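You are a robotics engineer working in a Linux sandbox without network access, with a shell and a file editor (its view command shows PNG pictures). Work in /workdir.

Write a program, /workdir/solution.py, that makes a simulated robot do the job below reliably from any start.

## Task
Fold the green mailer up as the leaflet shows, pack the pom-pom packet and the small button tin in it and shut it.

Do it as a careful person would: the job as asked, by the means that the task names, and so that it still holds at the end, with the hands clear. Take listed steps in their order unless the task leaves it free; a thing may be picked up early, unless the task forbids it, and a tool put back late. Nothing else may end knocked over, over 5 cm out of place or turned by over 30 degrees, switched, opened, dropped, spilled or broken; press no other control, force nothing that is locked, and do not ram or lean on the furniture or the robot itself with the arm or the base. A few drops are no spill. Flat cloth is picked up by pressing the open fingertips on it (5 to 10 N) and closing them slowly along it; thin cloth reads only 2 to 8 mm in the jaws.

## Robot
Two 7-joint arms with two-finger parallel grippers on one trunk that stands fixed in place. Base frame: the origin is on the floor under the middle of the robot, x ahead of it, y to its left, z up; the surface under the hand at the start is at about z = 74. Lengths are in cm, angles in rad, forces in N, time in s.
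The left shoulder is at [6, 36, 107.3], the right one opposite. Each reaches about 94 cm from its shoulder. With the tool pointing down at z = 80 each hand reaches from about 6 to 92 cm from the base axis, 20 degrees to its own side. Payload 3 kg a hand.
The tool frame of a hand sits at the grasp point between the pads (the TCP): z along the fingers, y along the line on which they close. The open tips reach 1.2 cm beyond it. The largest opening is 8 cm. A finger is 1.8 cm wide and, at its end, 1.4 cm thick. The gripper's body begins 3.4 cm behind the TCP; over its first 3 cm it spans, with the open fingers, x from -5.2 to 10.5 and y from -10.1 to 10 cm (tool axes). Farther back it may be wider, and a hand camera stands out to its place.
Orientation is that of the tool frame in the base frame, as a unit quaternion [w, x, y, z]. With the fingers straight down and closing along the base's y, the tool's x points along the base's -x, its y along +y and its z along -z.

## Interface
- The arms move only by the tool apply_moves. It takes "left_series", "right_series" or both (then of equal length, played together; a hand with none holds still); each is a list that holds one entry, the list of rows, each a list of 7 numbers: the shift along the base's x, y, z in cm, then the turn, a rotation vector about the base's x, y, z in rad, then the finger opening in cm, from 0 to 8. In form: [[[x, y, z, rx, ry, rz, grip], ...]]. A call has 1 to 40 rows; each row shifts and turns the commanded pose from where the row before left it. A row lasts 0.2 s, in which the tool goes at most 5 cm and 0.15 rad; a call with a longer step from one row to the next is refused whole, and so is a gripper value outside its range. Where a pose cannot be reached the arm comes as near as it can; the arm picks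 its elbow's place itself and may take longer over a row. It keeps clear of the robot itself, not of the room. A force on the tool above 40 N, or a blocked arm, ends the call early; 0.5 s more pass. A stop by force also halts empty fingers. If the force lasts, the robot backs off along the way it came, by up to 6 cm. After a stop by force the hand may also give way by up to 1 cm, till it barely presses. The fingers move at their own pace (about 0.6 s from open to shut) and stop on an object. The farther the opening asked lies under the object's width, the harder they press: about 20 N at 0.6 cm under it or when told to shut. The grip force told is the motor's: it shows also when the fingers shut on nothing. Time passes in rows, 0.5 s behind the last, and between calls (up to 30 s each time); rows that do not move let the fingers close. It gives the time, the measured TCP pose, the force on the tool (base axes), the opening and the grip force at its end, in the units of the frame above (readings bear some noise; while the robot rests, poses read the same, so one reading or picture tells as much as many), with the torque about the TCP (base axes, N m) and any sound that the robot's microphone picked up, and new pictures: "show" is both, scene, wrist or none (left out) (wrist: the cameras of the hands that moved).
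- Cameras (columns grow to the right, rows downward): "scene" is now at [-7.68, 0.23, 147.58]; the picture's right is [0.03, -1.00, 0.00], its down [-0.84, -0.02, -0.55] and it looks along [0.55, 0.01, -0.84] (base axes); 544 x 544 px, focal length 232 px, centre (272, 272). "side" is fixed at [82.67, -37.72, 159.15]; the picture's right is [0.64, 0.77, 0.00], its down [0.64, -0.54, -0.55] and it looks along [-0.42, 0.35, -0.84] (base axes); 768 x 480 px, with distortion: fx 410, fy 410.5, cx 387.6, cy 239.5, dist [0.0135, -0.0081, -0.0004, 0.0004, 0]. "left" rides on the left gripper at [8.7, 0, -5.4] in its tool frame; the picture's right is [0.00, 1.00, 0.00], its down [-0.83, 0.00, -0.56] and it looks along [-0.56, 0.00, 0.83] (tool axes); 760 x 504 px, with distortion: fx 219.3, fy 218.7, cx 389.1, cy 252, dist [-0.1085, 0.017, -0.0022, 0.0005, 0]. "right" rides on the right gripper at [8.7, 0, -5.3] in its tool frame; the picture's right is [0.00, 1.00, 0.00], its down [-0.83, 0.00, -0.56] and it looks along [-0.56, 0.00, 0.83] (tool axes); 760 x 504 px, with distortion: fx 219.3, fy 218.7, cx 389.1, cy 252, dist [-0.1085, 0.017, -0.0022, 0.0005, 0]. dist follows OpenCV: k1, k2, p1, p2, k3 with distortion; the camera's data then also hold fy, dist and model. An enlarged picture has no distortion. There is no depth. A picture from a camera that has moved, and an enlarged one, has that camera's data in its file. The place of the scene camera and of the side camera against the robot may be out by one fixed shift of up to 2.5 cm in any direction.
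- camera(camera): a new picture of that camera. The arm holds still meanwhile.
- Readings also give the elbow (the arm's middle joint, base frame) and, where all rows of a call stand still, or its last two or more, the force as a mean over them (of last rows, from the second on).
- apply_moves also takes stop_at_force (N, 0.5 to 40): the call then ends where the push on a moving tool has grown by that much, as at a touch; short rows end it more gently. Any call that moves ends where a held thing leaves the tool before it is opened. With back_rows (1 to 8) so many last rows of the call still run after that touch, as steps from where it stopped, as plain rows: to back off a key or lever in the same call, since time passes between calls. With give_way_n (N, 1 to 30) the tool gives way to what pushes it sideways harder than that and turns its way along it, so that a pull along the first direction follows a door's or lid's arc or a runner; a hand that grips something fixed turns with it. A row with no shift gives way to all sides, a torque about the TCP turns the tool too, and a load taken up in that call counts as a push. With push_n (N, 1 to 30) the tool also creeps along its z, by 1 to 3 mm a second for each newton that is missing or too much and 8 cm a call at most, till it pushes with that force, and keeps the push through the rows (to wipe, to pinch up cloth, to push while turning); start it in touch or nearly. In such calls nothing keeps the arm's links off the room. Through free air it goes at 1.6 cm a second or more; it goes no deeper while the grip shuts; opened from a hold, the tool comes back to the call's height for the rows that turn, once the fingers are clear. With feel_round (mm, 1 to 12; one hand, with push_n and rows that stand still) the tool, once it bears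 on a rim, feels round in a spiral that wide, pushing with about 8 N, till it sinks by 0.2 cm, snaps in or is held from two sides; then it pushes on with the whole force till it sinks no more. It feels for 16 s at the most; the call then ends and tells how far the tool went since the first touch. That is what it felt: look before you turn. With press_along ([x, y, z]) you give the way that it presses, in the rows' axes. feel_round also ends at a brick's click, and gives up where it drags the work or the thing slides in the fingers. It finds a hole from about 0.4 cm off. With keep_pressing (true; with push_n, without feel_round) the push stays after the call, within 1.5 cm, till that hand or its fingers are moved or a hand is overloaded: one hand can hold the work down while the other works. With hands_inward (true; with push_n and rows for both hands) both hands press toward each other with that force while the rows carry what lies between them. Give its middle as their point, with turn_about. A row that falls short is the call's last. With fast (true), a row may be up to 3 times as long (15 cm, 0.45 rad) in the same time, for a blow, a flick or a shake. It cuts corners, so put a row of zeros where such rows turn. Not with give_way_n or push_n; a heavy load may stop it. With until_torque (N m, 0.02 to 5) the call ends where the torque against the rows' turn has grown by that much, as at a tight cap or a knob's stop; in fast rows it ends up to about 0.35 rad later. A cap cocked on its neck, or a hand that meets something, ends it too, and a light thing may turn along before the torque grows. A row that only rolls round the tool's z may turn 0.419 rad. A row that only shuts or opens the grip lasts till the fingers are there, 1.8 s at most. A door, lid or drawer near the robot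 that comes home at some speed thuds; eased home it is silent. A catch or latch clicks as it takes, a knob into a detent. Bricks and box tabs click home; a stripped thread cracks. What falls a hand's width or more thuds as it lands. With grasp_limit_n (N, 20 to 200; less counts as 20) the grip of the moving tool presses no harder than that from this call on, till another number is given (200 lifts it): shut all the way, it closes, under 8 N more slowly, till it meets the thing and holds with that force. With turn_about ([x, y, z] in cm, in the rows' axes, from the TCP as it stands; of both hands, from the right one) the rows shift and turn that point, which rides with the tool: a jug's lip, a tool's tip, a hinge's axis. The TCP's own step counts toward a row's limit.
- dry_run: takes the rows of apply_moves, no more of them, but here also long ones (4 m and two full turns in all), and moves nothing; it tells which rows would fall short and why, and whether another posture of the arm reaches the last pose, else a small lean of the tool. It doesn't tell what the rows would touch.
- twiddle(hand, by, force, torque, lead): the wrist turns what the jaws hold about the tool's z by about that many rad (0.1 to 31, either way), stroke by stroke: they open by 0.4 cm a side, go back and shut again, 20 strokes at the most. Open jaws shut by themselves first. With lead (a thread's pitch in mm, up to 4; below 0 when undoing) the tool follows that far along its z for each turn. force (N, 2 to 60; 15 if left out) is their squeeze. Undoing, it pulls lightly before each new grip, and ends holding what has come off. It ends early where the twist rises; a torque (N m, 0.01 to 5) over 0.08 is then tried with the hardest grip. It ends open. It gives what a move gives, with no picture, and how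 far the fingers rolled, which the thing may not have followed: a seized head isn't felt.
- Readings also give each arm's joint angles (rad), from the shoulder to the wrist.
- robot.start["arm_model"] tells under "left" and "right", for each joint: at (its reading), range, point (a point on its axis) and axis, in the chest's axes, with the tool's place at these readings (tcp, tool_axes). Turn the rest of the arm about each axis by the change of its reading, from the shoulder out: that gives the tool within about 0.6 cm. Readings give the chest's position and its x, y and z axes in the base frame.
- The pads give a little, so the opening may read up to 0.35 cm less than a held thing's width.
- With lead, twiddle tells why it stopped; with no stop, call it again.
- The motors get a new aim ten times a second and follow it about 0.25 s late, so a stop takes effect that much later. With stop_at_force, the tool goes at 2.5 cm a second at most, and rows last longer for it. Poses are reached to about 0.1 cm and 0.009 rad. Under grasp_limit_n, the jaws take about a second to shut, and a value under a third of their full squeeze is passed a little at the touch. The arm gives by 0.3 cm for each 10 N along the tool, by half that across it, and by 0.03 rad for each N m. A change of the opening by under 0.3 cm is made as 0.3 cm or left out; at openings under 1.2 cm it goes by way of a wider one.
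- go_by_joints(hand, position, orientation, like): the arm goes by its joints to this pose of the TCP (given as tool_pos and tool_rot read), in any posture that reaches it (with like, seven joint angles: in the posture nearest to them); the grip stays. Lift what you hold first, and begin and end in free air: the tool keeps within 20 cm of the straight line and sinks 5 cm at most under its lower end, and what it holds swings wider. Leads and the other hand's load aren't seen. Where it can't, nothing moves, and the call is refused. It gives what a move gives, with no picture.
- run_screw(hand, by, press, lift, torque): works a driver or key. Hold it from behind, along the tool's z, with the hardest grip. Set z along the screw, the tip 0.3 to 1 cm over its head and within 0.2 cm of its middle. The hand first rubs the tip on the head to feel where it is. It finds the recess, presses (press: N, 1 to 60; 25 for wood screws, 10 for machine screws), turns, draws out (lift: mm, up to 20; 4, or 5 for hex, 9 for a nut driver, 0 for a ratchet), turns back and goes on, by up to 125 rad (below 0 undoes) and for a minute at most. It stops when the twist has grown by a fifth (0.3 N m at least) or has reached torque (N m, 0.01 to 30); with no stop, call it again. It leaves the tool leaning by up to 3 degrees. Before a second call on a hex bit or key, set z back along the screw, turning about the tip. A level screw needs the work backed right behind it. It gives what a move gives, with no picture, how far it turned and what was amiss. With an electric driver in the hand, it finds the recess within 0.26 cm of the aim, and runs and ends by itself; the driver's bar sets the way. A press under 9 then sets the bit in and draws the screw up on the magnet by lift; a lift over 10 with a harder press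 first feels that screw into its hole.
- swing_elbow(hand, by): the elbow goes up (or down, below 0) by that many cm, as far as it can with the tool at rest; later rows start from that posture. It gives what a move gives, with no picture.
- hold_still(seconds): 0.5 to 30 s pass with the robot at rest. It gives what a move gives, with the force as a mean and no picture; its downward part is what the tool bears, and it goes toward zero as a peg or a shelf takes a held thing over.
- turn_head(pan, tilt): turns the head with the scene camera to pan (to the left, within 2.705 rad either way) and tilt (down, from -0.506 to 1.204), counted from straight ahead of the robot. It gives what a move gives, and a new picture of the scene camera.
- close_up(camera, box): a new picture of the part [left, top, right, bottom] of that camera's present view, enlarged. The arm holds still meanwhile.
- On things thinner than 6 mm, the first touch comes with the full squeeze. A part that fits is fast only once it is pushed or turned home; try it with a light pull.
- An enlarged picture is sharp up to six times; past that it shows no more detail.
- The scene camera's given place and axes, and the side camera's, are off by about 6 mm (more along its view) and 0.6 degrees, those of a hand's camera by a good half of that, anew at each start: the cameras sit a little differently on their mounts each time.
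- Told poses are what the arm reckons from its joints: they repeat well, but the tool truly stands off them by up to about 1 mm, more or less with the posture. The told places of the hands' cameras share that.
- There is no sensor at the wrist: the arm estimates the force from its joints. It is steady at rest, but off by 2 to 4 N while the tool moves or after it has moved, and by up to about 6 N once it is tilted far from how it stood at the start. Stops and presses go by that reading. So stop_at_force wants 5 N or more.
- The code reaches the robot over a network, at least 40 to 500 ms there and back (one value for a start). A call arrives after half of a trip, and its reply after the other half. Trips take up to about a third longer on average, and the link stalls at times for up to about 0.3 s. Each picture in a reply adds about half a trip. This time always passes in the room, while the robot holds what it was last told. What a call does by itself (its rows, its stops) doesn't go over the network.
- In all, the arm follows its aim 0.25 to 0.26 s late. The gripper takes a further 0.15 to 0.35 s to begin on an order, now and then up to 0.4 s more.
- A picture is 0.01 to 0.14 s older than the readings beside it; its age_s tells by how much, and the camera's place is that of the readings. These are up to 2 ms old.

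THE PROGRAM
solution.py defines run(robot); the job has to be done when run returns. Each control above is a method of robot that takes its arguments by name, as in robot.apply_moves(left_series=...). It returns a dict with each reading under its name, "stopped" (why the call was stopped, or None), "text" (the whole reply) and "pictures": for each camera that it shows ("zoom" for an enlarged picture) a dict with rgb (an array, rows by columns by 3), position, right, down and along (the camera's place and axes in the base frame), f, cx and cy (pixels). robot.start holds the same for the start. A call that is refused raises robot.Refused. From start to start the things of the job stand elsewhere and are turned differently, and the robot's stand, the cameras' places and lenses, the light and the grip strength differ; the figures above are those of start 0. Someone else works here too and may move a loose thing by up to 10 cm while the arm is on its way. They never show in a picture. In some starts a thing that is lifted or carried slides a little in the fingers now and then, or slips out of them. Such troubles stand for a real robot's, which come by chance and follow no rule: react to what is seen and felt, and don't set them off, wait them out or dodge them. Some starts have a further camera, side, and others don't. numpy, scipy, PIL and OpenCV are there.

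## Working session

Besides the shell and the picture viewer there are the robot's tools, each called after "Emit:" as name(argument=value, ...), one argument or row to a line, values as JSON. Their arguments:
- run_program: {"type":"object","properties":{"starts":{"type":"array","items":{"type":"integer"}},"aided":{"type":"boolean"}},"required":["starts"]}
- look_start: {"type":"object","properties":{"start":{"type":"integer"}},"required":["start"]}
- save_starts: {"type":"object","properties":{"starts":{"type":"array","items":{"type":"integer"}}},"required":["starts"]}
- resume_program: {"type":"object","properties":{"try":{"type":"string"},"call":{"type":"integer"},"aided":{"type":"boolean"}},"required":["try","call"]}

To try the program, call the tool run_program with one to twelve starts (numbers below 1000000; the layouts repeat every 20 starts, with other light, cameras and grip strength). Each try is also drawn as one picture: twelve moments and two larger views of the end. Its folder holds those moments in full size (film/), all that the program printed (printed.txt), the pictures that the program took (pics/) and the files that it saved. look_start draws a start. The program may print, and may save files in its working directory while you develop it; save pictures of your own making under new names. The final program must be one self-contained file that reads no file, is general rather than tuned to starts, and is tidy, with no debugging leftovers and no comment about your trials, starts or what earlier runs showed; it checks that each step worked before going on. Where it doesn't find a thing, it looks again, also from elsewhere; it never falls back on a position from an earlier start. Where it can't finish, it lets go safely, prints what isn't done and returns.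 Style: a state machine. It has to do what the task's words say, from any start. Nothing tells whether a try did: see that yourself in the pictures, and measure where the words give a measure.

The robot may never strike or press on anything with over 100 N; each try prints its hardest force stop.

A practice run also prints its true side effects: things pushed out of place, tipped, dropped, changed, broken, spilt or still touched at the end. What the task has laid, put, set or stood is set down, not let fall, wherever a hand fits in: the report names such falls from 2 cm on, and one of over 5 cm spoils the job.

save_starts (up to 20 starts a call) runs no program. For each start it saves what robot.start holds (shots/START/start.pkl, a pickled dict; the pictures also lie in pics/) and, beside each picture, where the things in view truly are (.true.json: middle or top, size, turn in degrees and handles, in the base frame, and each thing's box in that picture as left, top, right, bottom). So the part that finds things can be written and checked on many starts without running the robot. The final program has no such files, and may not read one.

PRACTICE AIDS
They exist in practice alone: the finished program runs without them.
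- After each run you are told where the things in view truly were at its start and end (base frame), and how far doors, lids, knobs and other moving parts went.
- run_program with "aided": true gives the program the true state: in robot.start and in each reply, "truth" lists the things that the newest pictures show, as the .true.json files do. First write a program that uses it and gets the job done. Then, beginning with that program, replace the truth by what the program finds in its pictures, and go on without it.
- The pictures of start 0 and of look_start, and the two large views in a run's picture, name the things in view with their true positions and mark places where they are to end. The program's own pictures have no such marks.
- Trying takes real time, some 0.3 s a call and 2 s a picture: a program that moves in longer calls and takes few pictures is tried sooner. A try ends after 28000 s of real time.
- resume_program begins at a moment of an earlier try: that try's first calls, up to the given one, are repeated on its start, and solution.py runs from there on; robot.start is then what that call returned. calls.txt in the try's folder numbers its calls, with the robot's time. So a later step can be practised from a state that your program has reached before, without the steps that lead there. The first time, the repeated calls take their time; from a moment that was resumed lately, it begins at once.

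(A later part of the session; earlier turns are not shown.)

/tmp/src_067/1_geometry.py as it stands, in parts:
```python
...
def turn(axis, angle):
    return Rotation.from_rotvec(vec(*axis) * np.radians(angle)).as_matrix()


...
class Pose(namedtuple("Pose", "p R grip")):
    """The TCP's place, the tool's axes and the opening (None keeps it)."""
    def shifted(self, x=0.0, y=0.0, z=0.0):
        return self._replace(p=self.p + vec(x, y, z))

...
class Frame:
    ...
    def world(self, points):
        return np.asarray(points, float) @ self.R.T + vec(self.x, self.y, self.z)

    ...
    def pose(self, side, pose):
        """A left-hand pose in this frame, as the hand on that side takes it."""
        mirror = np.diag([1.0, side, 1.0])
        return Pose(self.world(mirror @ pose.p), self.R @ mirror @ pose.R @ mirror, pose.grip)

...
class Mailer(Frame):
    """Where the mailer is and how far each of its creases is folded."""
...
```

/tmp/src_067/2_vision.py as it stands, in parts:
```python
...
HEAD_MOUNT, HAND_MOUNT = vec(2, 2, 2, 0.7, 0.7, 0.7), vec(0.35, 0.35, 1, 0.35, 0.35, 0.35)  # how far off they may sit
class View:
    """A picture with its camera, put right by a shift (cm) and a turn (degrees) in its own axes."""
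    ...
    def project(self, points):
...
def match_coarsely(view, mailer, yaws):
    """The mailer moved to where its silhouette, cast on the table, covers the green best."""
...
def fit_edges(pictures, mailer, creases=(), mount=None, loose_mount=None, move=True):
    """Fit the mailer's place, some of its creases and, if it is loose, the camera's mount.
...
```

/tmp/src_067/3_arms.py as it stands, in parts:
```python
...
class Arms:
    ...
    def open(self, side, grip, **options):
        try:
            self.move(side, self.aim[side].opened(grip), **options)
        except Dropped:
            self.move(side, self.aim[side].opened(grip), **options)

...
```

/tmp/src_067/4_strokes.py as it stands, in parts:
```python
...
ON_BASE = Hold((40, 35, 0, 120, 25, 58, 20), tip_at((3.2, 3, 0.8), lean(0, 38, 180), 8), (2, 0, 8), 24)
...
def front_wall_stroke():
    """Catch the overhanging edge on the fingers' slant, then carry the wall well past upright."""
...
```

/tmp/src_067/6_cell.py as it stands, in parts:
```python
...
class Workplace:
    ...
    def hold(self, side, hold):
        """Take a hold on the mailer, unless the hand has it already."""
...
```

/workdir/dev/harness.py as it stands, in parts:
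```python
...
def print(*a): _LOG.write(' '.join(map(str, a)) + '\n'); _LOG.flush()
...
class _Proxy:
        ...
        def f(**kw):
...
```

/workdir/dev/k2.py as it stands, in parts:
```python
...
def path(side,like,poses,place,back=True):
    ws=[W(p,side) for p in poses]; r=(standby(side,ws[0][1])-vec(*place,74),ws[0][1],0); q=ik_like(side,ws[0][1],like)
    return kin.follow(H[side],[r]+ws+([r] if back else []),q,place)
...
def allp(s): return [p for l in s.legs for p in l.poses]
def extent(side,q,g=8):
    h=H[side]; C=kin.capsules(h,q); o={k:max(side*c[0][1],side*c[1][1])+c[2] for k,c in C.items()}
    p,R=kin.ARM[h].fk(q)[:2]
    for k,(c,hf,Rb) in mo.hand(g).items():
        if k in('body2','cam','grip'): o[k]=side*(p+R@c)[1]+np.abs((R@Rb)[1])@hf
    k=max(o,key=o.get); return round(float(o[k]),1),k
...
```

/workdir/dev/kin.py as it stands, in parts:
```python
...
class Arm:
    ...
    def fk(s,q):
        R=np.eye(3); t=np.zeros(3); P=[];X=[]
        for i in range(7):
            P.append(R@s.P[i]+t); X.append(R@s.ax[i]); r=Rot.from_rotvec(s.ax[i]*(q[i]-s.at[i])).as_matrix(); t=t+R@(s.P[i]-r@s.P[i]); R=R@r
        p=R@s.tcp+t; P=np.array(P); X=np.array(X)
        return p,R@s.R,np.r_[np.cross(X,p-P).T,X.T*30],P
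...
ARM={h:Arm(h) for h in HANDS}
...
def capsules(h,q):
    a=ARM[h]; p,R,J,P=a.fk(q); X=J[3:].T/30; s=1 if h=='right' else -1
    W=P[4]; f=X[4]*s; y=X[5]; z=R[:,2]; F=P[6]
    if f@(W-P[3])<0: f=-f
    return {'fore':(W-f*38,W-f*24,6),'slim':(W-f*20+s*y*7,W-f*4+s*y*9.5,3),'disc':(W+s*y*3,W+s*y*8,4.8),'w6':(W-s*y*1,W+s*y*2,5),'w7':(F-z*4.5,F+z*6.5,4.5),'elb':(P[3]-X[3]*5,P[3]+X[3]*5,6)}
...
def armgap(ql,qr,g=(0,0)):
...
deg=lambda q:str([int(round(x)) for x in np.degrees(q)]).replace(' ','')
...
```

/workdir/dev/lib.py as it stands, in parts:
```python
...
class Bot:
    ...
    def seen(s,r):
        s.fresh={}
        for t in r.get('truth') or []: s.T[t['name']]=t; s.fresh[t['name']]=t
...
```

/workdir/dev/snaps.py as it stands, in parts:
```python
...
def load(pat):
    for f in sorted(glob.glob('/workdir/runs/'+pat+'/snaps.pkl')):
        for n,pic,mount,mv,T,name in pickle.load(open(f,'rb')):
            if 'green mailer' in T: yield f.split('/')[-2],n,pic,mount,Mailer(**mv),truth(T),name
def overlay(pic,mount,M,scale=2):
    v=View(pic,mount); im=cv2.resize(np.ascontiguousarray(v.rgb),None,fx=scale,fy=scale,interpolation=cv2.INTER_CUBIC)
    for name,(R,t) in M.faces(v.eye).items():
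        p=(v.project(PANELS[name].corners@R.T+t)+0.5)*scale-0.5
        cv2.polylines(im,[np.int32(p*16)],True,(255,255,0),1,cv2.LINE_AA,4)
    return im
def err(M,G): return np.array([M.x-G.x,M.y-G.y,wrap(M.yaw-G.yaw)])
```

View /tmp/s.png

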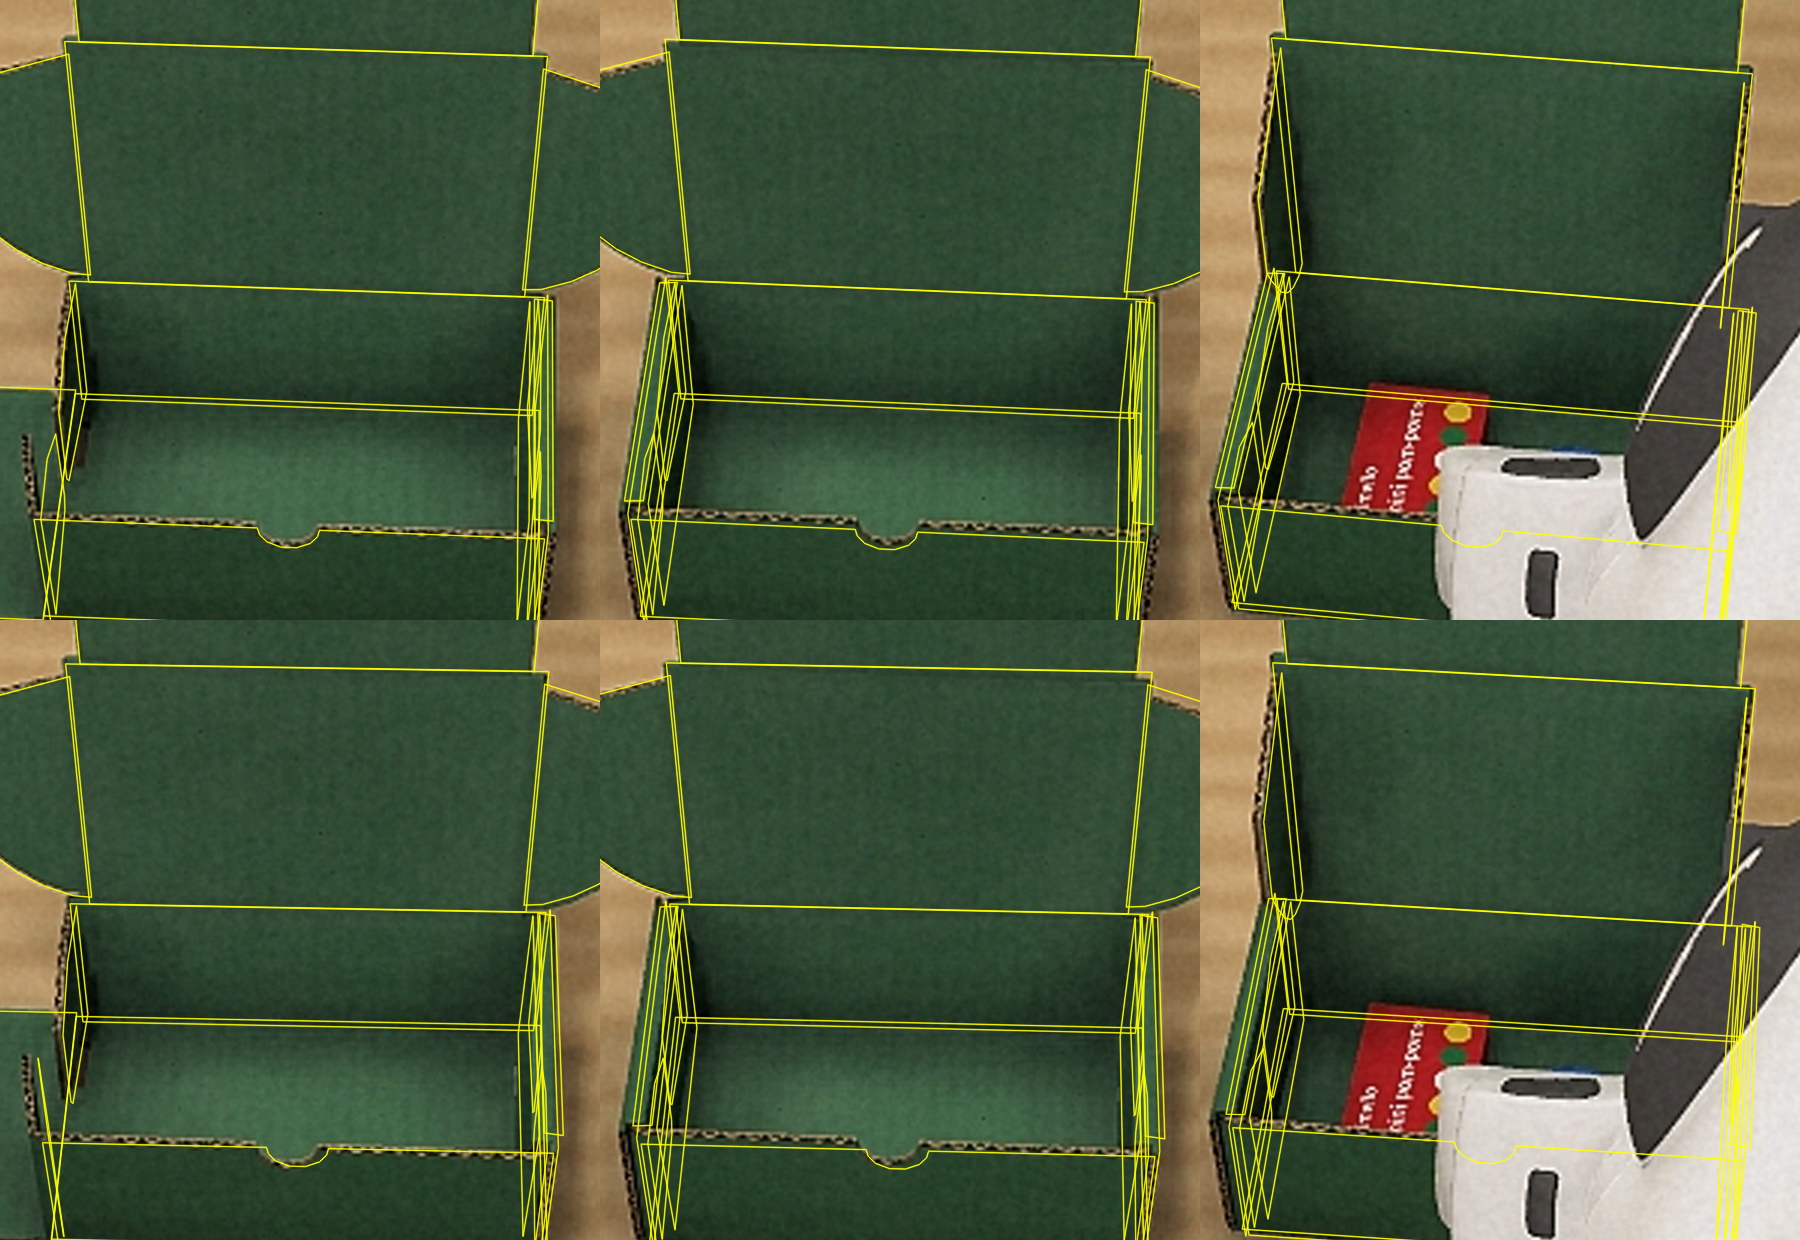

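```bash
cd /workdir; cat > /tmp/a.py <<'E'
from snaps import *
last=None; row=[]
for r,n,pic,mount,M,G,name in load('068_*'):
    if r!=last: print('\n',r,mount); last=r; seen=set()
    if name in seen: continue
    seen.add(name); e=err(M,G); print(f'{name[:4]}{n}({e[0]:.1f},{e[1]:.1f},{e[2]:.1f})',end=' ')
E
dev/py /tmp/a.py; grep -h "^0 " runs/068*/log.txt | cut -c1-90
```

```text
 068_start21 [-0.75  0.33  0.63  0.41  0.75 -0.33]
squa56(-0.0,0.0,-0.2) rais107(0.0,0.1,-0.5) loos116(0.1,-0.1,-0.3) rais159(0.1,-0.0,-0.0) brin182(0.2,-0.1,-0.3) turn205(0.4,-0.0,-0.8) turn216(3.7,0.1,0.5) turn226(0.4,-0.0,-0.4) 
 068_start22 [-0.91  1.72 -0.05 -0.3   0.35  0.62]
squa36(0.1,0.2,-0.3) rais119(0.1,0.2,-0.2) loos128(0.1,0.2,0.0) rais173(0.2,0.2,-0.1) brin196(0.2,0.2,-0.2) turn221(0.3,0.5,-0.3) turn232(0.3,0.4,-0.2) turn253(0.1,0.1,-0.4) turn263(0.2,0.1,-0.0) rais291(0.2,-0.1,-1.2) lock337(0.2,0.2,0.0) rais355(0.1,0.5,1.5) lock388(0.3,0.2,-0.1) pack389(0.3,0.2,-0.1) pack412(0.3,0.3,-0.1) fold451(0.2,0.3,0.5) fold471(0.3,0.3,0.4) fold483(0.4,0.3,0.6) shut529(0.2,0.2,-0.1) 
 068_start24 [-1.55  1.77  0.13 -0.92  0.84  1.93]
squa56(-0.0,0.0,-1.2) rais185(-0.1,0.3,-1.8) loos194(-0.1,0.3,-1.5) rais240(-0.1,0.3,-1.5) brin263(-0.0,0.3,-1.5) turn287(-0.0,0.4,-1.3) turn297(-0.0,0.4,-1.5) turn317(-0.1,0.3,-1.4) turn326(-0.0,0.2,-1.4) rais355(-0.1,0.1,-2.1) lock386(-0.0,0.2,-1.3) rais404(-0.2,-0.1,0.9) lock433(-0.0,0.2,-1.5) pack434(-0.0,0.2,-1.5) pack457(-0.0,0.3,-1.6) fold496(-0.0,0.2,-1.0) fold516(0.0,0.3,-1.8) fold528(-0.0,0.3,-2.1) shut573(0.0,0.2,-1.5) 
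 068_start33 [-0.04  0.18  0.46 -0.23 -0.43  0.41]
squa56(0.0,-0.1,-0.1) 
 068_start34 [-0.05  1.52  1.18 -0.02 -0.26  0.42]
squa57(-0.1,0.2,-0.2) 
 068_start39 [ 0.18  0.97 -0.87  0.03  0.71  0.21]
squa56(-0.1,0.1,-0.5) rais186(-0.1,0.1,-0.1) loos195(-0.0,0.1,0.1) rais241(-0.1,0.1,-0.2) brin264(-0.0,0.1,-0.1) turn288(0.2,0.3,-0.3) turn299(0.2,0.2,-0.7) turn322(0.0,0.0,-0.0) turn333(0.1,-0.1,-0.2) rais361(0.0,-0.3,-1.7) lock390(0.0,0.1,0.6) rais408(0.0,0.2,1.2) lock433(0.1,0.1,-0.3) pack434(0.1,0.1,-0.3) pack457(0.1,0.1,-0.3) fold496(0.1,-0.0,-0.1) fold516(0.1,0.2,0.2) fold528(0.2,0.2,0.8) shut573(0.1,0.1,-0.3) 0 [0] find the mailer t=23 F3 e37 m26r4 (39.3,3.2,29.0) err(-0.0,0.0,-0.0)  Table(z=74.0, 
0 [0] find the mailer t=23 F2 e38 m26r4 (49.4,7.0,51.6) err(0.1,0.2,-0.4)  Table(z=74.0, e
0 [0] find the mailer t=22 F2 e36 m26r4 (62.1,2.3,142.7) err(-0.0,-0.0,-1.3)  Table(z=74.0
0 [0] find the mailer t=23 F4 e37 m26r4 (41.0,3.7,-19.1) err(0.0,-0.1,-0.1)  Table(z=74.0,
0 [0] find the mailer t=23 F2 e37 m26r4 (41.4,1.6,-0.2) err(-0.1,0.2,-0.2)  Table(z=74.0, 
0 [0] find the mailer t=24 F2 e37 m26r4 (63.2,7.2,-145.6) err(-0.1,0.1,-0.6)  Table(z=74.0
```

```bash
cd /workdir; ls runs/068_start24/pics | head -12; cat > /tmp/a.py <<'E'
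from snaps import *
import json
for r,n,pic,mount,M,G,name in load('068_*'):
    if name.startswith(('bring','loosen')): print(r,n,f'M({M.x:.2f},{M.y:.2f},{M.yaw:.2f}) G({G.x},{G.y},{G.yaw:.2f})')
def pic(f):
    d=json.load(open(f[:-4]+'.json')); d['rgb']=cv2.imread(f)[...,::-1]; return d
fs=sorted(glob.glob('/workdir/runs/068_start24/pics/*right.png'))[:4]; print(fs); print({k:v for k,v in pic(fs[1]).items() if k!='rgb'})
E
dev/py /tmp/a.py
```

```text
000_left.json
000_left.png
000_right.json
000_right.png
000_scene.json
000_scene.png
000_side.json
000_side.png
003_scene.json
003_scene.png
006_right.json
006_right.png
068_start21 116 M(39.78,-0.20,-0.32) G(39.7,-0.1,0.00)
068_start21 146 M(40.09,-0.23,-0.64) G(39.9,-0.2,-0.79)
068_start21 182 M(52.28,-0.22,-0.26) G(52.1,-0.1,0.00)
068_start22 128 M(47.95,-0.02,0.04) G(47.8,-0.2,0.00)
068_start22 157 M(48.16,-0.00,0.02) G(47.9,-0.2,0.00)
068_start22 196 M(52.18,-0.10,0.11) G(52.0,-0.3,0.29)
068_start24 194 M(49.27,-0.16,-1.47) G(49.4,-0.5,0.00)
068_start24 224 M(49.29,-0.30,-3.49) G(49.3,-0.7,-2.15)
068_start24 263 M(52.05,-0.33,-1.78) G(52.1,-0.6,-0.29)
068_start39 195 M(49.08,-0.13,0.13) G(49.1,-0.2,0.00)
068_start39 225 M(49.13,-0.16,-0.20) G(49.2,-0.3,0.00)
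068_start39 264 M(52.10,-0.11,0.22) G(52.1,-0.2,0.29)
['/workdir/runs/068_start24/pics/000_right.png', '/workdir/runs/068_start24/pics/006_right.png', '/workdir/runs/068_start24/pics/010_right.png', '/workdir/runs/068_start24/pics/014_right.png']
{'position': [47.55, 5.97, 105.3], 'right': [0.0005, 1.0, -0.0008], 'down': [0.8279, 0.0, 0.5609], 'along': [0.5609, -0.0009, -0.8279], 'f': 219.3, 'cx': 389.1, 'cy': 252.0, 'fy': 218.7, 'dist': [-0.1085, 0.017, -0.0022, 0.0005, 0], 'model': 'radial', 'age_s': 0.042}
```

```bash
cd /workdir; cat > /tmp/a.py <<'E'
from snaps import *
import json
def pic(f):
    d=json.load(open(f[:-4]+'.json')); d['rgb']=cv2.imread(f)[...,::-1].copy(); return d
T={'21':(39.3,3.2,29),'22':(49.3,6.8,52),'24':(62.1,2.3,144),'33':(41,3.8,-19),'34':(41.5,1.4,0),'39':(63.3,7.1,-145)}
ims=[]
for s,t in T.items():
    P=[pic(f) for f in sorted(glob.glob(f'/workdir/runs/068_start{s}/pics/*right.png'))[1:4]]
    G=Mailer(t[0],t[1],74.0,t[2])
    sights=[match_coarsely(View(p),G,G.yaw+np.arange(-6,7,3)) for p in P]
    M,mount,share=fit_edges(P,sights[1],loose_mount=HAND_MOUNT)
    M2,mount2,share2=fit_edges(P,M,(),mount,loose_mount=HAND_MOUNT)
    print(s,err(M,G),mount,round(share,2),'| again',err(M2,G),mount2,'| singles',*[err(fit_edges([p],G)[0],G) for p in P])
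    if s=='24': ims=[overlay(p,mount,M,1) for p in P]
cv2.imwrite('/tmp/s.png',np.hstack([i[:,80:700] for i in ims])[...,::-1])
E
dev/py /tmp/a.py
```

```text
21 [-0.    0.04 -0.04] [ 0.13  0.03 -0.94  0.05 -0.23  0.  ] 1.0 | again [-0.    0.04 -0.06] [ 0.14  0.05 -0.94  0.08 -0.25  0.01] | singles [ 0.7  -0.11  0.2 ] [ 0.12  0.8  -0.04] [-0.29  0.43 -0.4 ]
22 [ 0.1   0.21 -0.37] [ 0.02  0.36 -0.41 -0.03 -0.17 -0.01] 1.0 | again [ 0.1   0.21 -0.37] [ 0.03  0.35 -0.41 -0.04 -0.18 -0.01] | singles [ 0.1   0.34 -0.02] [-0.08  0.11 -0.43] [ 0.3   0.27 -0.56]
24 [-0.03 -0.01 -1.27] [ 0.34  0.3  -0.78  0.02 -0.92  1.63] 1.0 | again [-0.03 -0.01 -1.27] [ 0.34  0.31 -0.78  0.03 -0.93  1.64] | singles [0.17 0.59 1.46] [0.21 0.37 1.38] [-0.13 -0.16  0.33]
33 [ 0.01 -0.1  -0.14] [-0.01  0.25 -0.56  0.13  0.37  0.03] 1.0 | again [ 0.01 -0.1  -0.16] [-0.01  0.26 -0.56  0.14  0.37  0.05] | singles [ 0.26 -0.16 -0.47] [ 0.25  0.12 -0.28] [ 0.06 -0.16 -0.11]
34 [-0.06  0.18 -0.24] [ 0.12 -0.05 -0.5  -0.07  0.01 -0.01] 1.0 | again [-0.06  0.18 -0.24] [ 0.13 -0.06 -0.5  -0.09  0.   -0.01] | singles [ 0.21 -0.04 -0.23] [ 0.25  0.51 -0.48] [-0.25  0.42 -0.2 ]
39 [-0.06  0.11 -0.56] [-0.22  0.05 -0.36 -0.14 -0.19  0.  ] 1.0 | again [-0.06  0.11 -0.57] [-0.21  0.05 -0.36 -0.15 -0.19  0.02] | singles [-0.1   0.32 -0.75] [-0.57  0.19 -0.26] [-0.13 -0.18 -0.37]
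```

View /tmp/s.png

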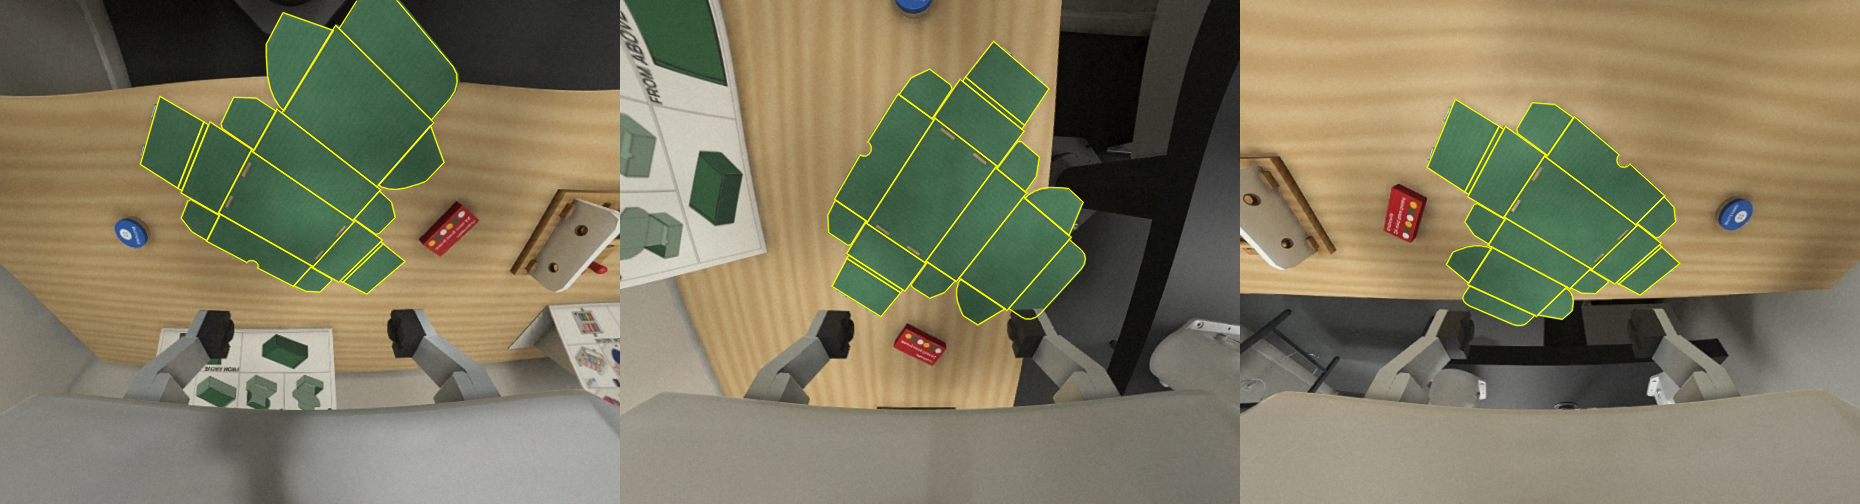

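```bash
cd /workdir; cat > /tmp/a.py <<'E'
from snaps import *
ims=[]
for r,n,pic,mount,M,G,name in load('068_start22'):
    if n in (119,173,221,232,263,291,483,529):
        c=np.int32(View(pic,mount).project(M.world((3,0,8)))); im=pic['rgb']
        im=cv2.copyMakeBorder(im,99,99,99,99,0)[c[1]+99-190:c[1]+99+150,c[0]+99-230:c[0]+99+230]; ims.append(im)
cv2.imwrite('/tmp/s.png',np.vstack([np.hstack(ims[:4]),np.hstack(ims[4:])])[...,::-1])
E
dev/py /tmp/a.py
```

```text
(no output)
```

View /tmp/s.png

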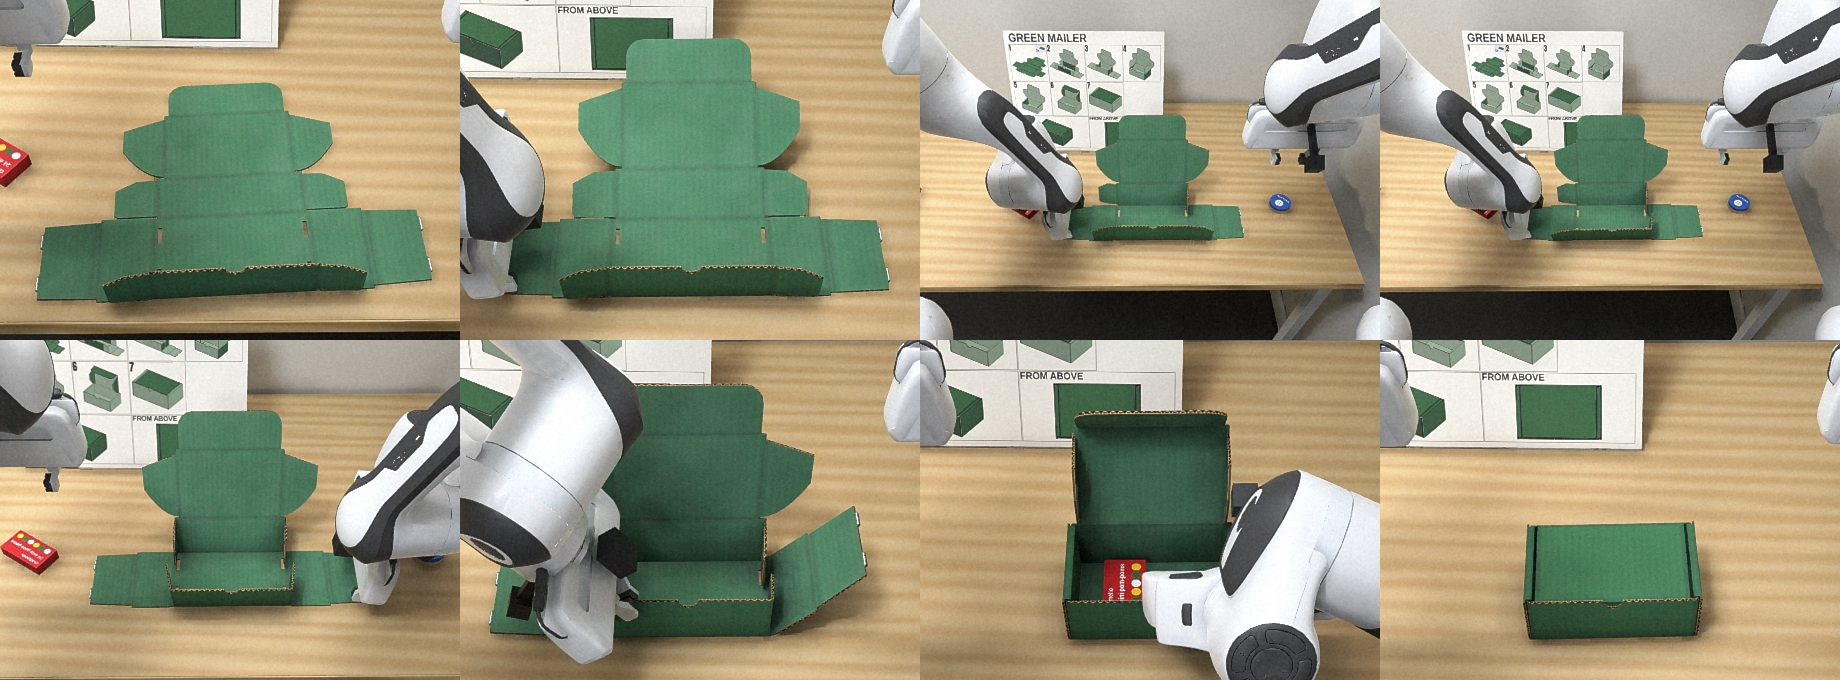

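```bash
cd /workdir; cat dev/k2.py; grep -n "def armgap" -A22 dev/kin.py; grep -c "click" runs/068_start{22,24,39}/log.txt; grep -h "lock the" runs/068*/log.txt | cut -c1-60
```

```text
import kin, model as mo, glob, numpy as np
exec(''.join(open(f).read() for f in sorted(glob.glob('/workdir/src/[1-5]*.py'))))
F0=Frame(0,0,0,0); H={1:'left',-1:'right'}
def W(p,side=1): q=F0.pose(side,p); return (q.p,q.R,q.grip or 0)
def standby(side,R): return vec(48,27*side,112)+14*R[:,2]
def ik_like(side,R,like):
    a=kin.ARM[H[side]]; p=standby(side,R); q=np.radians(vec(*like))
    for step in range(120):
        p0,R0,J,_=a.fk(q); e=np.r_[p-p0,rotvec(R@R0.T)*30]
        if np.linalg.norm(e)<0.02: break
        J=J.copy(); J[:,0]*=step>=60
        q=np.clip(q+J.T@np.linalg.solve(J@J.T+np.eye(6),e*min(1,6/np.linalg.norm(e))),a.lim[:,0]+.05,a.lim[:,1]-.05)
    return q
def path(side,like,poses,place,back=True):
    ws=[W(p,side) for p in poses]; r=(standby(side,ws[0][1])-vec(*place,74),ws[0][1],0); q=ik_like(side,ws[0][1],like)
    return kin.follow(H[side],[r]+ws+([r] if back else []),q,place)
def hold_q(side,h,place): return path(side,h.like,[h.pose.shifted(*h.way).shifted(z=3),h.pose],place,False)[0][-1]
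def swing(side,q0,q1):
    Q=np.linspace(q0,q1,9); P=np.array([kin.ARM[H[side]].fk(q)[0] for q in Q]); return max(extent(side,q) for q in Q),int(P[:,2].min()-74),int((P[:,1]*side).min())
def study(tag,side,like,poses,hold,place):
    Q,m=path(side,like,poses,place); g=''
    if hold:
        qo=hold_q(-side,hold,place); g=min(kin.armgap(*((q,qo) if side==1 else (qo,q)))[0] for q in Q[::-3])
    up=ik_like(side,DOWN,UPRIGHT)
    print(tag,place[0],kin.deg(Q[0]),'end',kin.deg(Q[-1]),m,'q6',int(np.degrees(abs(Q[:,5]).min())),'rate',int(np.degrees(abs(np.diff(Q,axis=0)).max())),max(extent(side,q) for q in Q[::2]),'sw',swing(side,up,Q[0]),swing(side,up,Q[-1])[0][0],g)
def allp(s): return [p for l in s.legs for p in l.poses]
def extent(side,q,g=8):
    h=H[side]; C=kin.capsules(h,q); o={k:max(side*c[0][1],side*c[1][1])+c[2] for k,c in C.items()}
    p,R=kin.ARM[h].fk(q)[:2]
    for k,(c,hf,Rb) in mo.hand(g).items():
        if k in('body2','cam','grip'): o[k]=side*(p+R@c)[1]+np.abs((R@Rb)[1])@hf
    k=max(o,key=o.get); return round(float(o[k]),1),k
def leave(side,q0,folds,place,hold=None):
    up=ik_like(side,DOWN,UPRIGHT); C=mo.card(folds); best=(99,); g=(99,)
    qo=hold_q(-side,hold,place) if hold else None
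    for i,q in enumerate(np.linspace(q0,up,12)):
        p,R=kin.ARM[H[side]].fk(q)[:2]; d=mo.clear((p-vec(*place,74),R,6),C); k=min(d,key=d.get); best=min(best,(round(float(d[k]),1),k,i))
        if hold: g=min(g,kin.armgap(*((q,qo) if side==1 else (qo,q)))[0])
    return best,swing(side,q0,up)[0][0],g[0]
def study2(tag,side,like,poses,hold,place,folds):
    Q,m=path(side,like,poses,place,False); g=''
    if hold:
        qo=hold_q(-side,hold,place); g=min(kin.armgap(*((q,qo) if side==1 else (qo,q)))[0] for q in Q[::-3])
    print(tag,place[0],kin.deg(Q[0]),'end',kin.deg(Q[-1]),m,'q6',int(np.degrees(abs(Q[:,5]).min())),'rate',int(np.degrees(abs(np.diff(Q,axis=0)).max())),max(extent(side,q) for q in Q[::2]),g,'leave',*leave(side,Q[-1],folds,place,hold))
WALLS=dict(front=85,back=88); EARS=dict(WALLS,Lfe=90,Rfe=90,Lbe=90,Rbe=90); TRAY=dict(EARS,Lo=90,Ro=90,Lt=85,Rt=85,Li=95,Ri=95); WINGS=dict(TRAY,Lw=90,Rw=90)
39:def armgap(ql,qr,g=(0,0)):
40-    L=capsules('left',ql); Rr=capsules('right',qr); o={}
41-    for a,ca in L.items():
42-        for b,cb in Rr.items(): o[a,b]=np.linalg.norm(cpts(ca)[:,None]-cpts(cb),axis=2).min()-ca[2]-cb[2]
43-    for h,q,C,i in (('left',ql,Rr,0),('right',qr,L,1)):
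44-        p,R=ARM[h].fk(q)[:2]; H=hand(g[i])
45-        for k in ('body2','cam','black','grip'):
46-            for b,cb in C.items(): o[(k,b) if i==0 else (b,k)]=sdf(H[k],(cpts(cb)-p)@R).min()-cb[2]
47-    return sorted((round(float(d),1),k) for k,d in o.items())
48-def posture(h,w,q1,place):
49-    """IK with joint 1 held at q1 (deg); best of some seeds"""
50-    a=ARM[h]; lim=a.lim.copy(); a.lim[0]=rad(q1)+A(-1e-3,1e-3); best=None; p=w[0]+A(*place,74)
51-    for q7 in(-2.2,0.3):
52-        q=A(rad(q1),0.7,rad(40-q1),2.2,0.5,0.6,q7)
53-        for i in range(70):
54-            p0,R0,J,_=a.fk(q); e=np.r_[p-p0,rvec(w[1]@R0.T)*30]; n=np.linalg.norm(e)
55-            if n<0.02: break
56-            J=J[:,1:]; q[1:]=np.clip(q[1:]+np.linalg.solve(J.T@J+np.eye(6),J.T@e*min(1,8/n)),lim[1:,0],lim[1:,1])
57-        if n<0.05: best=q; break
58-    a.lim[:]=lim; return best
59-def dense(ws,d=2,t=8):
60-    o=[ws[0]]
61-    for a,c in zip(ws,ws[1:]):
runs/068_start22/log.txt:2
runs/068_start24/log.txt:1
runs/068_start39/log.txt:1
13 [291] lock the right side wall t=641 F26 e36 m22r4 (52.9,
15 [355] lock the left side wall t=745 F23 e34 m21l4 (53.4,0
13 [355] lock the right side wall t=760 F32 e36 m15r7 (52.4,
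15 [404] lock the left side wall t=853 F27 e34 m21l4 (52.4,-
13 [361] lock the right side wall t=822 F13 e36 m22r4 (52.6,
15 [408] lock the left side wall t=919 F10 e34 m21l4 (52.9,0
```

```bash
cd /workdir; cat > /tmp/a.py <<'E'
from k2 import *
def yawed(p,yaw):
    R=turn((0,0,1),yaw); return Pose(R@p.p,R@p.R,p.grip)
def test(tag,hold,like,poses,places):
    out=[]
    for x,y,yaw in places:
        Q,m=path(-1,like,[yawed(p,-yaw) for p in poses],(x,y),False)
        h=hold._replace(pose=yawed(hold.pose,yaw)); Qh,mh=path(1,h.like,[h.pose.shifted(*h.way).shifted(z=3),h.pose],(x,y),False); qo=Qh[-1]
        g=min(kin.armgap(qo,q)[0] for q in Q[::2])
        out.append(f'{g[0]}{g[1][0][:3]}/{g[1][1][:3]} m{m} h{mh} x{max(extent(-1,q) for q in Q[::3])[0]}')
    print(tag,*out,sep=' | ')
S=front_wall_stroke(); P=allp(S)[::2]
PL=[(31.5,3.1,6.4),(31.9,1.5,0),(32.2,-3.8,-6.2),(37,-4,-6),(51,-4,6)]
test('now',ON_BASE,S.like,P,PL)
for dy in (3,4.5):
  for hy in (3,5):
    test(f'y{3+dy} hy{hy}',ON_BASE._replace(pose=ON_BASE.pose.shifted(y=hy-3)),S.like,[p.shifted(y=dy) for p in P],PL)
E
dev/py /tmp/a.py | cat
```

```text
now | 2.0cam/w7 m(0, 4, 0.0) h(37, 4, 0.0) x47.6 | -0.2dis/bod m(3, 4, 0.0) h(39, 4, 0.0) x47.9 | -3.6dis/bod m(1, 4, 0.0) h(39, 4, 0.0) x48.0 | -2.0dis/bod m(5, 4, 0.0) h(39, 4, 0.0) x48.0 | 2.0cam/w7 m(15, 4, 0.0) h(39, 4, 0.0) x47.6
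y6 hy3 | 3.2dis/bod m(0, 4, 1.5) h(37, 4, 0.0) x47.6 | 1.0dis/bod m(0, 4, 0.0) h(39, 4, 0.0) x47.9 | -2.6dis/bod m(0, 4, 2.2) h(39, 4, 0.0) x48.0 | -1.3dis/bod m(2, 4, 0.0) h(39, 4, 0.0) x48.0 | 4.4cam/w7 m(15, 4, 0.0) h(39, 4, 0.0) x47.6
y6 hy5 | 4.5dis/bod m(0, 4, 1.5) h(37, 4, 0.0) x47.6 | 2.3dis/bod m(0, 4, 0.0) h(38, 4, 0.0) x47.9 | -1.0dis/bod m(0, 4, 2.2) h(39, 4, 0.0) x48.0 | 0.2dis/bod m(2, 4, 0.0) h(39, 4, 0.0) x48.0 | 4.9bod/w7 m(15, 4, 0.0) h(39, 4, 0.0) x47.6
y7.5 hy3 | 3.2dis/bod m(0, 4, 2.3) h(37, 4, 0.0) x47.6 | 1.6dis/bod m(0, 4, 0.9) h(39, 4, 0.0) x47.9 | -2.2dis/bod m(0, 4, 3.9) h(39, 4, 0.0) x48.0 | -0.8dis/bod m(0, 4, 0.0) h(39, 4, 0.0) x48.0 | 4.9bod/w7 m(14, 4, 0.0) h(39, 4, 0.0) x47.6
y7.5 hy5 | 4.5dis/bod m(0, 4, 2.3) h(37, 4, 0.0) x47.6 | 2.9dis/bod m(0, 4, 0.9) h(38, 4, 0.0) x47.9 | -0.6dis/bod m(0, 4, 3.9) h(39, 4, 0.0) x48.0 | 0.7dis/bod m(0, 4, 0.0) h(39, 4, 0.0) x48.0 | 5.2bod/w7 m(14, 4, 0.0) h(39, 4, 0.0) x47.6
```

```bash
cd /workdir; cat > /tmp/a.py <<'E'
from k2 import *
def yawed(p,yaw):
    R=turn((0,0,1),yaw); return Pose(R@p.p,R@p.R,p.grip)
S=front_wall_stroke(); P=allp(S)[::2]
PL=[(31.5,3.1,6.4),(31.5,-3.8,6.4),(32.2,-3.8,-6.2),(51,-4,6)]
QS={pl:path(-1,S.like,[yawed(p,-pl[2]) for p in P],pl[:2],False)[0] for pl in PL}
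print([kin.deg(q) for q in QS[PL[2]][::8]])
def test(tag,hold):
    out=[]
    for pl in PL:
        x,y,yaw=pl; h=hold._replace(pose=yawed(hold.pose,yaw)); Qh,mh=path(1,h.like,[h.pose.shifted(*h.way).shifted(z=3),h.pose],(x,y),False); qo=Qh[-1]
        G=[kin.armgap(qo,q)[0] for q in QS[pl][::3]]; g=min(G)
        out.append(f'{g[0]}{g[1][0][:3]}/{g[1][1][:3]}@{G.index(g)}/{len(G)} h{mh[:2]} x{max(extent(1,q) for q in Qh[::3])[0]}')
    print(tag,kin.deg(Qh[0]),*out,sep=' | ')
for like in [(40,35,0,120,25,58,20),(20,35,20,120,25,58,20),(0,45,40,120,10,58,30),(-20,55,55,120,0,60,40),(-40,60,70,120,0,60,40)]:
    test(like,ON_BASE._replace(like=like))
E
dev/py /tmp/a.py | cat
```

```text
['[20,-10,-13,151,-37,14,-134]', '[16,-19,4,166,-55,13,-102]', '[24,-21,25,173,-54,17,-74]', '[26,-4,48,164,-64,28,-40]', '[26,26,40,155,-99,42,-16]', '[14,14,37,155,-92,27,-36]']
(40, 35, 0, 120, 25, 58, 20) | [40,-8,-29,135,8,88,16] | 2.0cam/w7@14/17 h(37, 4) x48.1 | -0.5dis/bod@3/16 h(38, 4) x48.1 | -3.2dis/bod@3/16 h(39, 4) x47.8 | 2.0cam/w7@11/14 h(39, 4) x48.1
(20, 35, 20, 120, 25, 58, 20) | [20,-7,-9,135,9,89,14] | 2.0cam/w7@14/17 h(37, 4) x46.7 | -0.1dis/bod@4/16 h(38, 4) x46.7 | -2.0dis/bod@3/16 h(39, 4) x46.5 | 2.0cam/w7@11/14 h(39, 4) x46.7
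(0, 45, 40, 120, 10, 58, 30) | [0,-7,10,135,11,89,12] | 2.0cam/w7@14/17 h(37, 4) x45.4 | 0.2dis/bod@4/16 h(38, 4) x45.4 | -1.4dis/bod@4/16 h(39, 4) x45.3 | 2.0cam/w7@11/14 h(39, 4) x45.4
(-20, 55, 55, 120, 0, 60, 40) | [-20,-8,30,135,13,90,10] | 2.0cam/w7@14/17 h(37, 4) x44.0 | 1.2dis/bod@4/16 h(38, 4) x44.0 | -0.3dis/bod@4/16 h(39, 4) x43.9 | 2.0cam/w7@11/14 h(39, 2) x45.4
(-40, 60, 70, 120, 0, 60, 40) | [-40,-10,49,134,15,91,7] | 2.0cam/w7@14/17 h(37, 4) x46.2 | 2.2cam/w7@13/16 h(38, 4) x45.6 | 0.9dis/bod@4/16 h(40, 4) x46.0 | 2.0cam/w7@11/14 h(34, 2) x48.6
```

```bash
cd /workdir; sed -n 22,38p dev/kin.py; cat > /tmp/a.py <<'E'
from k2 import *
def yawed(p,yaw):
    R=turn((0,0,1),yaw); return Pose(R@p.p,R@p.R,p.grip)
S=front_wall_stroke(); P=allp(S)[::2]; pl=(32.2,-3.8,-6.2)
Q=path(-1,S.like,[yawed(p,-pl[2]) for p in P],pl[:2],False)[0]
h=ON_BASE._replace(pose=yawed(ON_BASE.pose,pl[2])); qo=path(1,h.like,[h.pose.shifted(*h.way).shifted(z=3),h.pose],pl[:2],False)[0][-1]
np.set_printoptions(precision=0,suppress=True)
print(kin.deg(qo),kin.capsules('left',qo)['disc'])
for q in Q[::4]: print(kin.ARM['right'].fk(q)[0],kin.deg(q),kin.armgap(qo,q)[0])
E
dev/py /tmp/a.py | cat; sed -n '98,101p' runs/068_start33/calls.txt
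```

```text
ARM={h:Arm(h) for h in HANDS}
def reach(tag,h,ws,places=((35,0),(45,0),(56,0))):
    """ws in M0 coordinates; prints worst joint margins"""
    a=ARM[h]; o=[]
    for x,y in places:
        off=A(x,y,74); q=A(0.7,0.3,0,2.2,0,0.8,0.7); worst=(999,); err=0
        for i,w in enumerate(ws):
            q,e=a.ik(w[0]+off,w[1],q,pull=0.5*(i==0),n=150 if i==0 else 40); err=max(err,e)
            m=np.degrees(np.minimum(q-a.lim[:,0],a.lim[:,1]-q)); worst=min(worst,(int(m.min()),int(m.argmin())+1,i,int(np.degrees(q[2]))))
        o.append(f"x{x}: m{worst[0]} j{worst[1]}@{worst[2]} q3={worst[3]}"+(f" ERR{err:.1f}" if err>0.1 else ''))
    print(' reach',tag,h,' | '.join(o))
def capsules(h,q):
    a=ARM[h]; p,R,J,P=a.fk(q); X=J[3:].T/30; s=1 if h=='right' else -1
    W=P[4]; f=X[4]*s; y=X[5]; z=R[:,2]; F=P[6]
    if f@(W-P[3])<0: f=-f
    return {'fore':(W-f*38,W-f*24,6),'slim':(W-f*20+s*y*7,W-f*4+s*y*9.5,3),'disc':(W+s*y*3,W+s*y*8,4.8),'w6':(W-s*y*1,W+s*y*2,5),'w7':(F-z*4.5,F+z*6.5,4.5),'elb':(P[3]-X[3]*5,P[3]+X[3]*5,6)}
def cpts(c): return np.linspace(c[0],c[1],8)
[53,38,-10,114,31,64,15] (array([42., -3., 98.]), array([40., -7., 99.]), 4.8)
[ 55. -28. 100.] [20,-10,-13,151,-37,14,-134] (9.8, ('disc', 'body2'))
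[ 48. -24.  97.] [17,-15,-5,160,-48,13,-117] (2.4, ('disc', 'body2'))
[ 42. -20.  95.] [16,-19,4,166,-55,13,-102] (-2.5, ('disc', 'body2'))
[ 35. -16.  92.] [19,-22,14,171,-56,15,-88] (-1.3, ('disc', 'body2'))
[ 29. -12.  90.] [24,-21,25,173,-54,17,-74] (1.4, ('disc', 'cam'))
[23. -8. 87.] [29,-17,36,171,-52,21,-60] (6.0, ('disc', 'cam'))
[18. -5. 84.] [26,-4,48,164,-64,28,-40] (10.9, ('cam', 'w7'))
[18. -5. 77.] [26,20,43,157,-92,40,-18] (9.9, ('slim', 'fore'))
[20. -5. 75.] [26,26,40,155,-99,42,-16] (7.2, ('slim', 'fore'))
[22. -6. 79.] [21,14,42,158,-91,35,-26] (6.8, ('cam', 'w7'))
[27. -6. 79.] [14,14,37,155,-92,27,-36] (2.2, ('cam', 'w7'))
[26. -6. 80.] [13,12,38,157,-83,22,-44] (3.1, ('cam', 'w7'))
98 138.3 s apply_moves
99 142.7 s go_by_joints
100 144.8 s apply_moves
```

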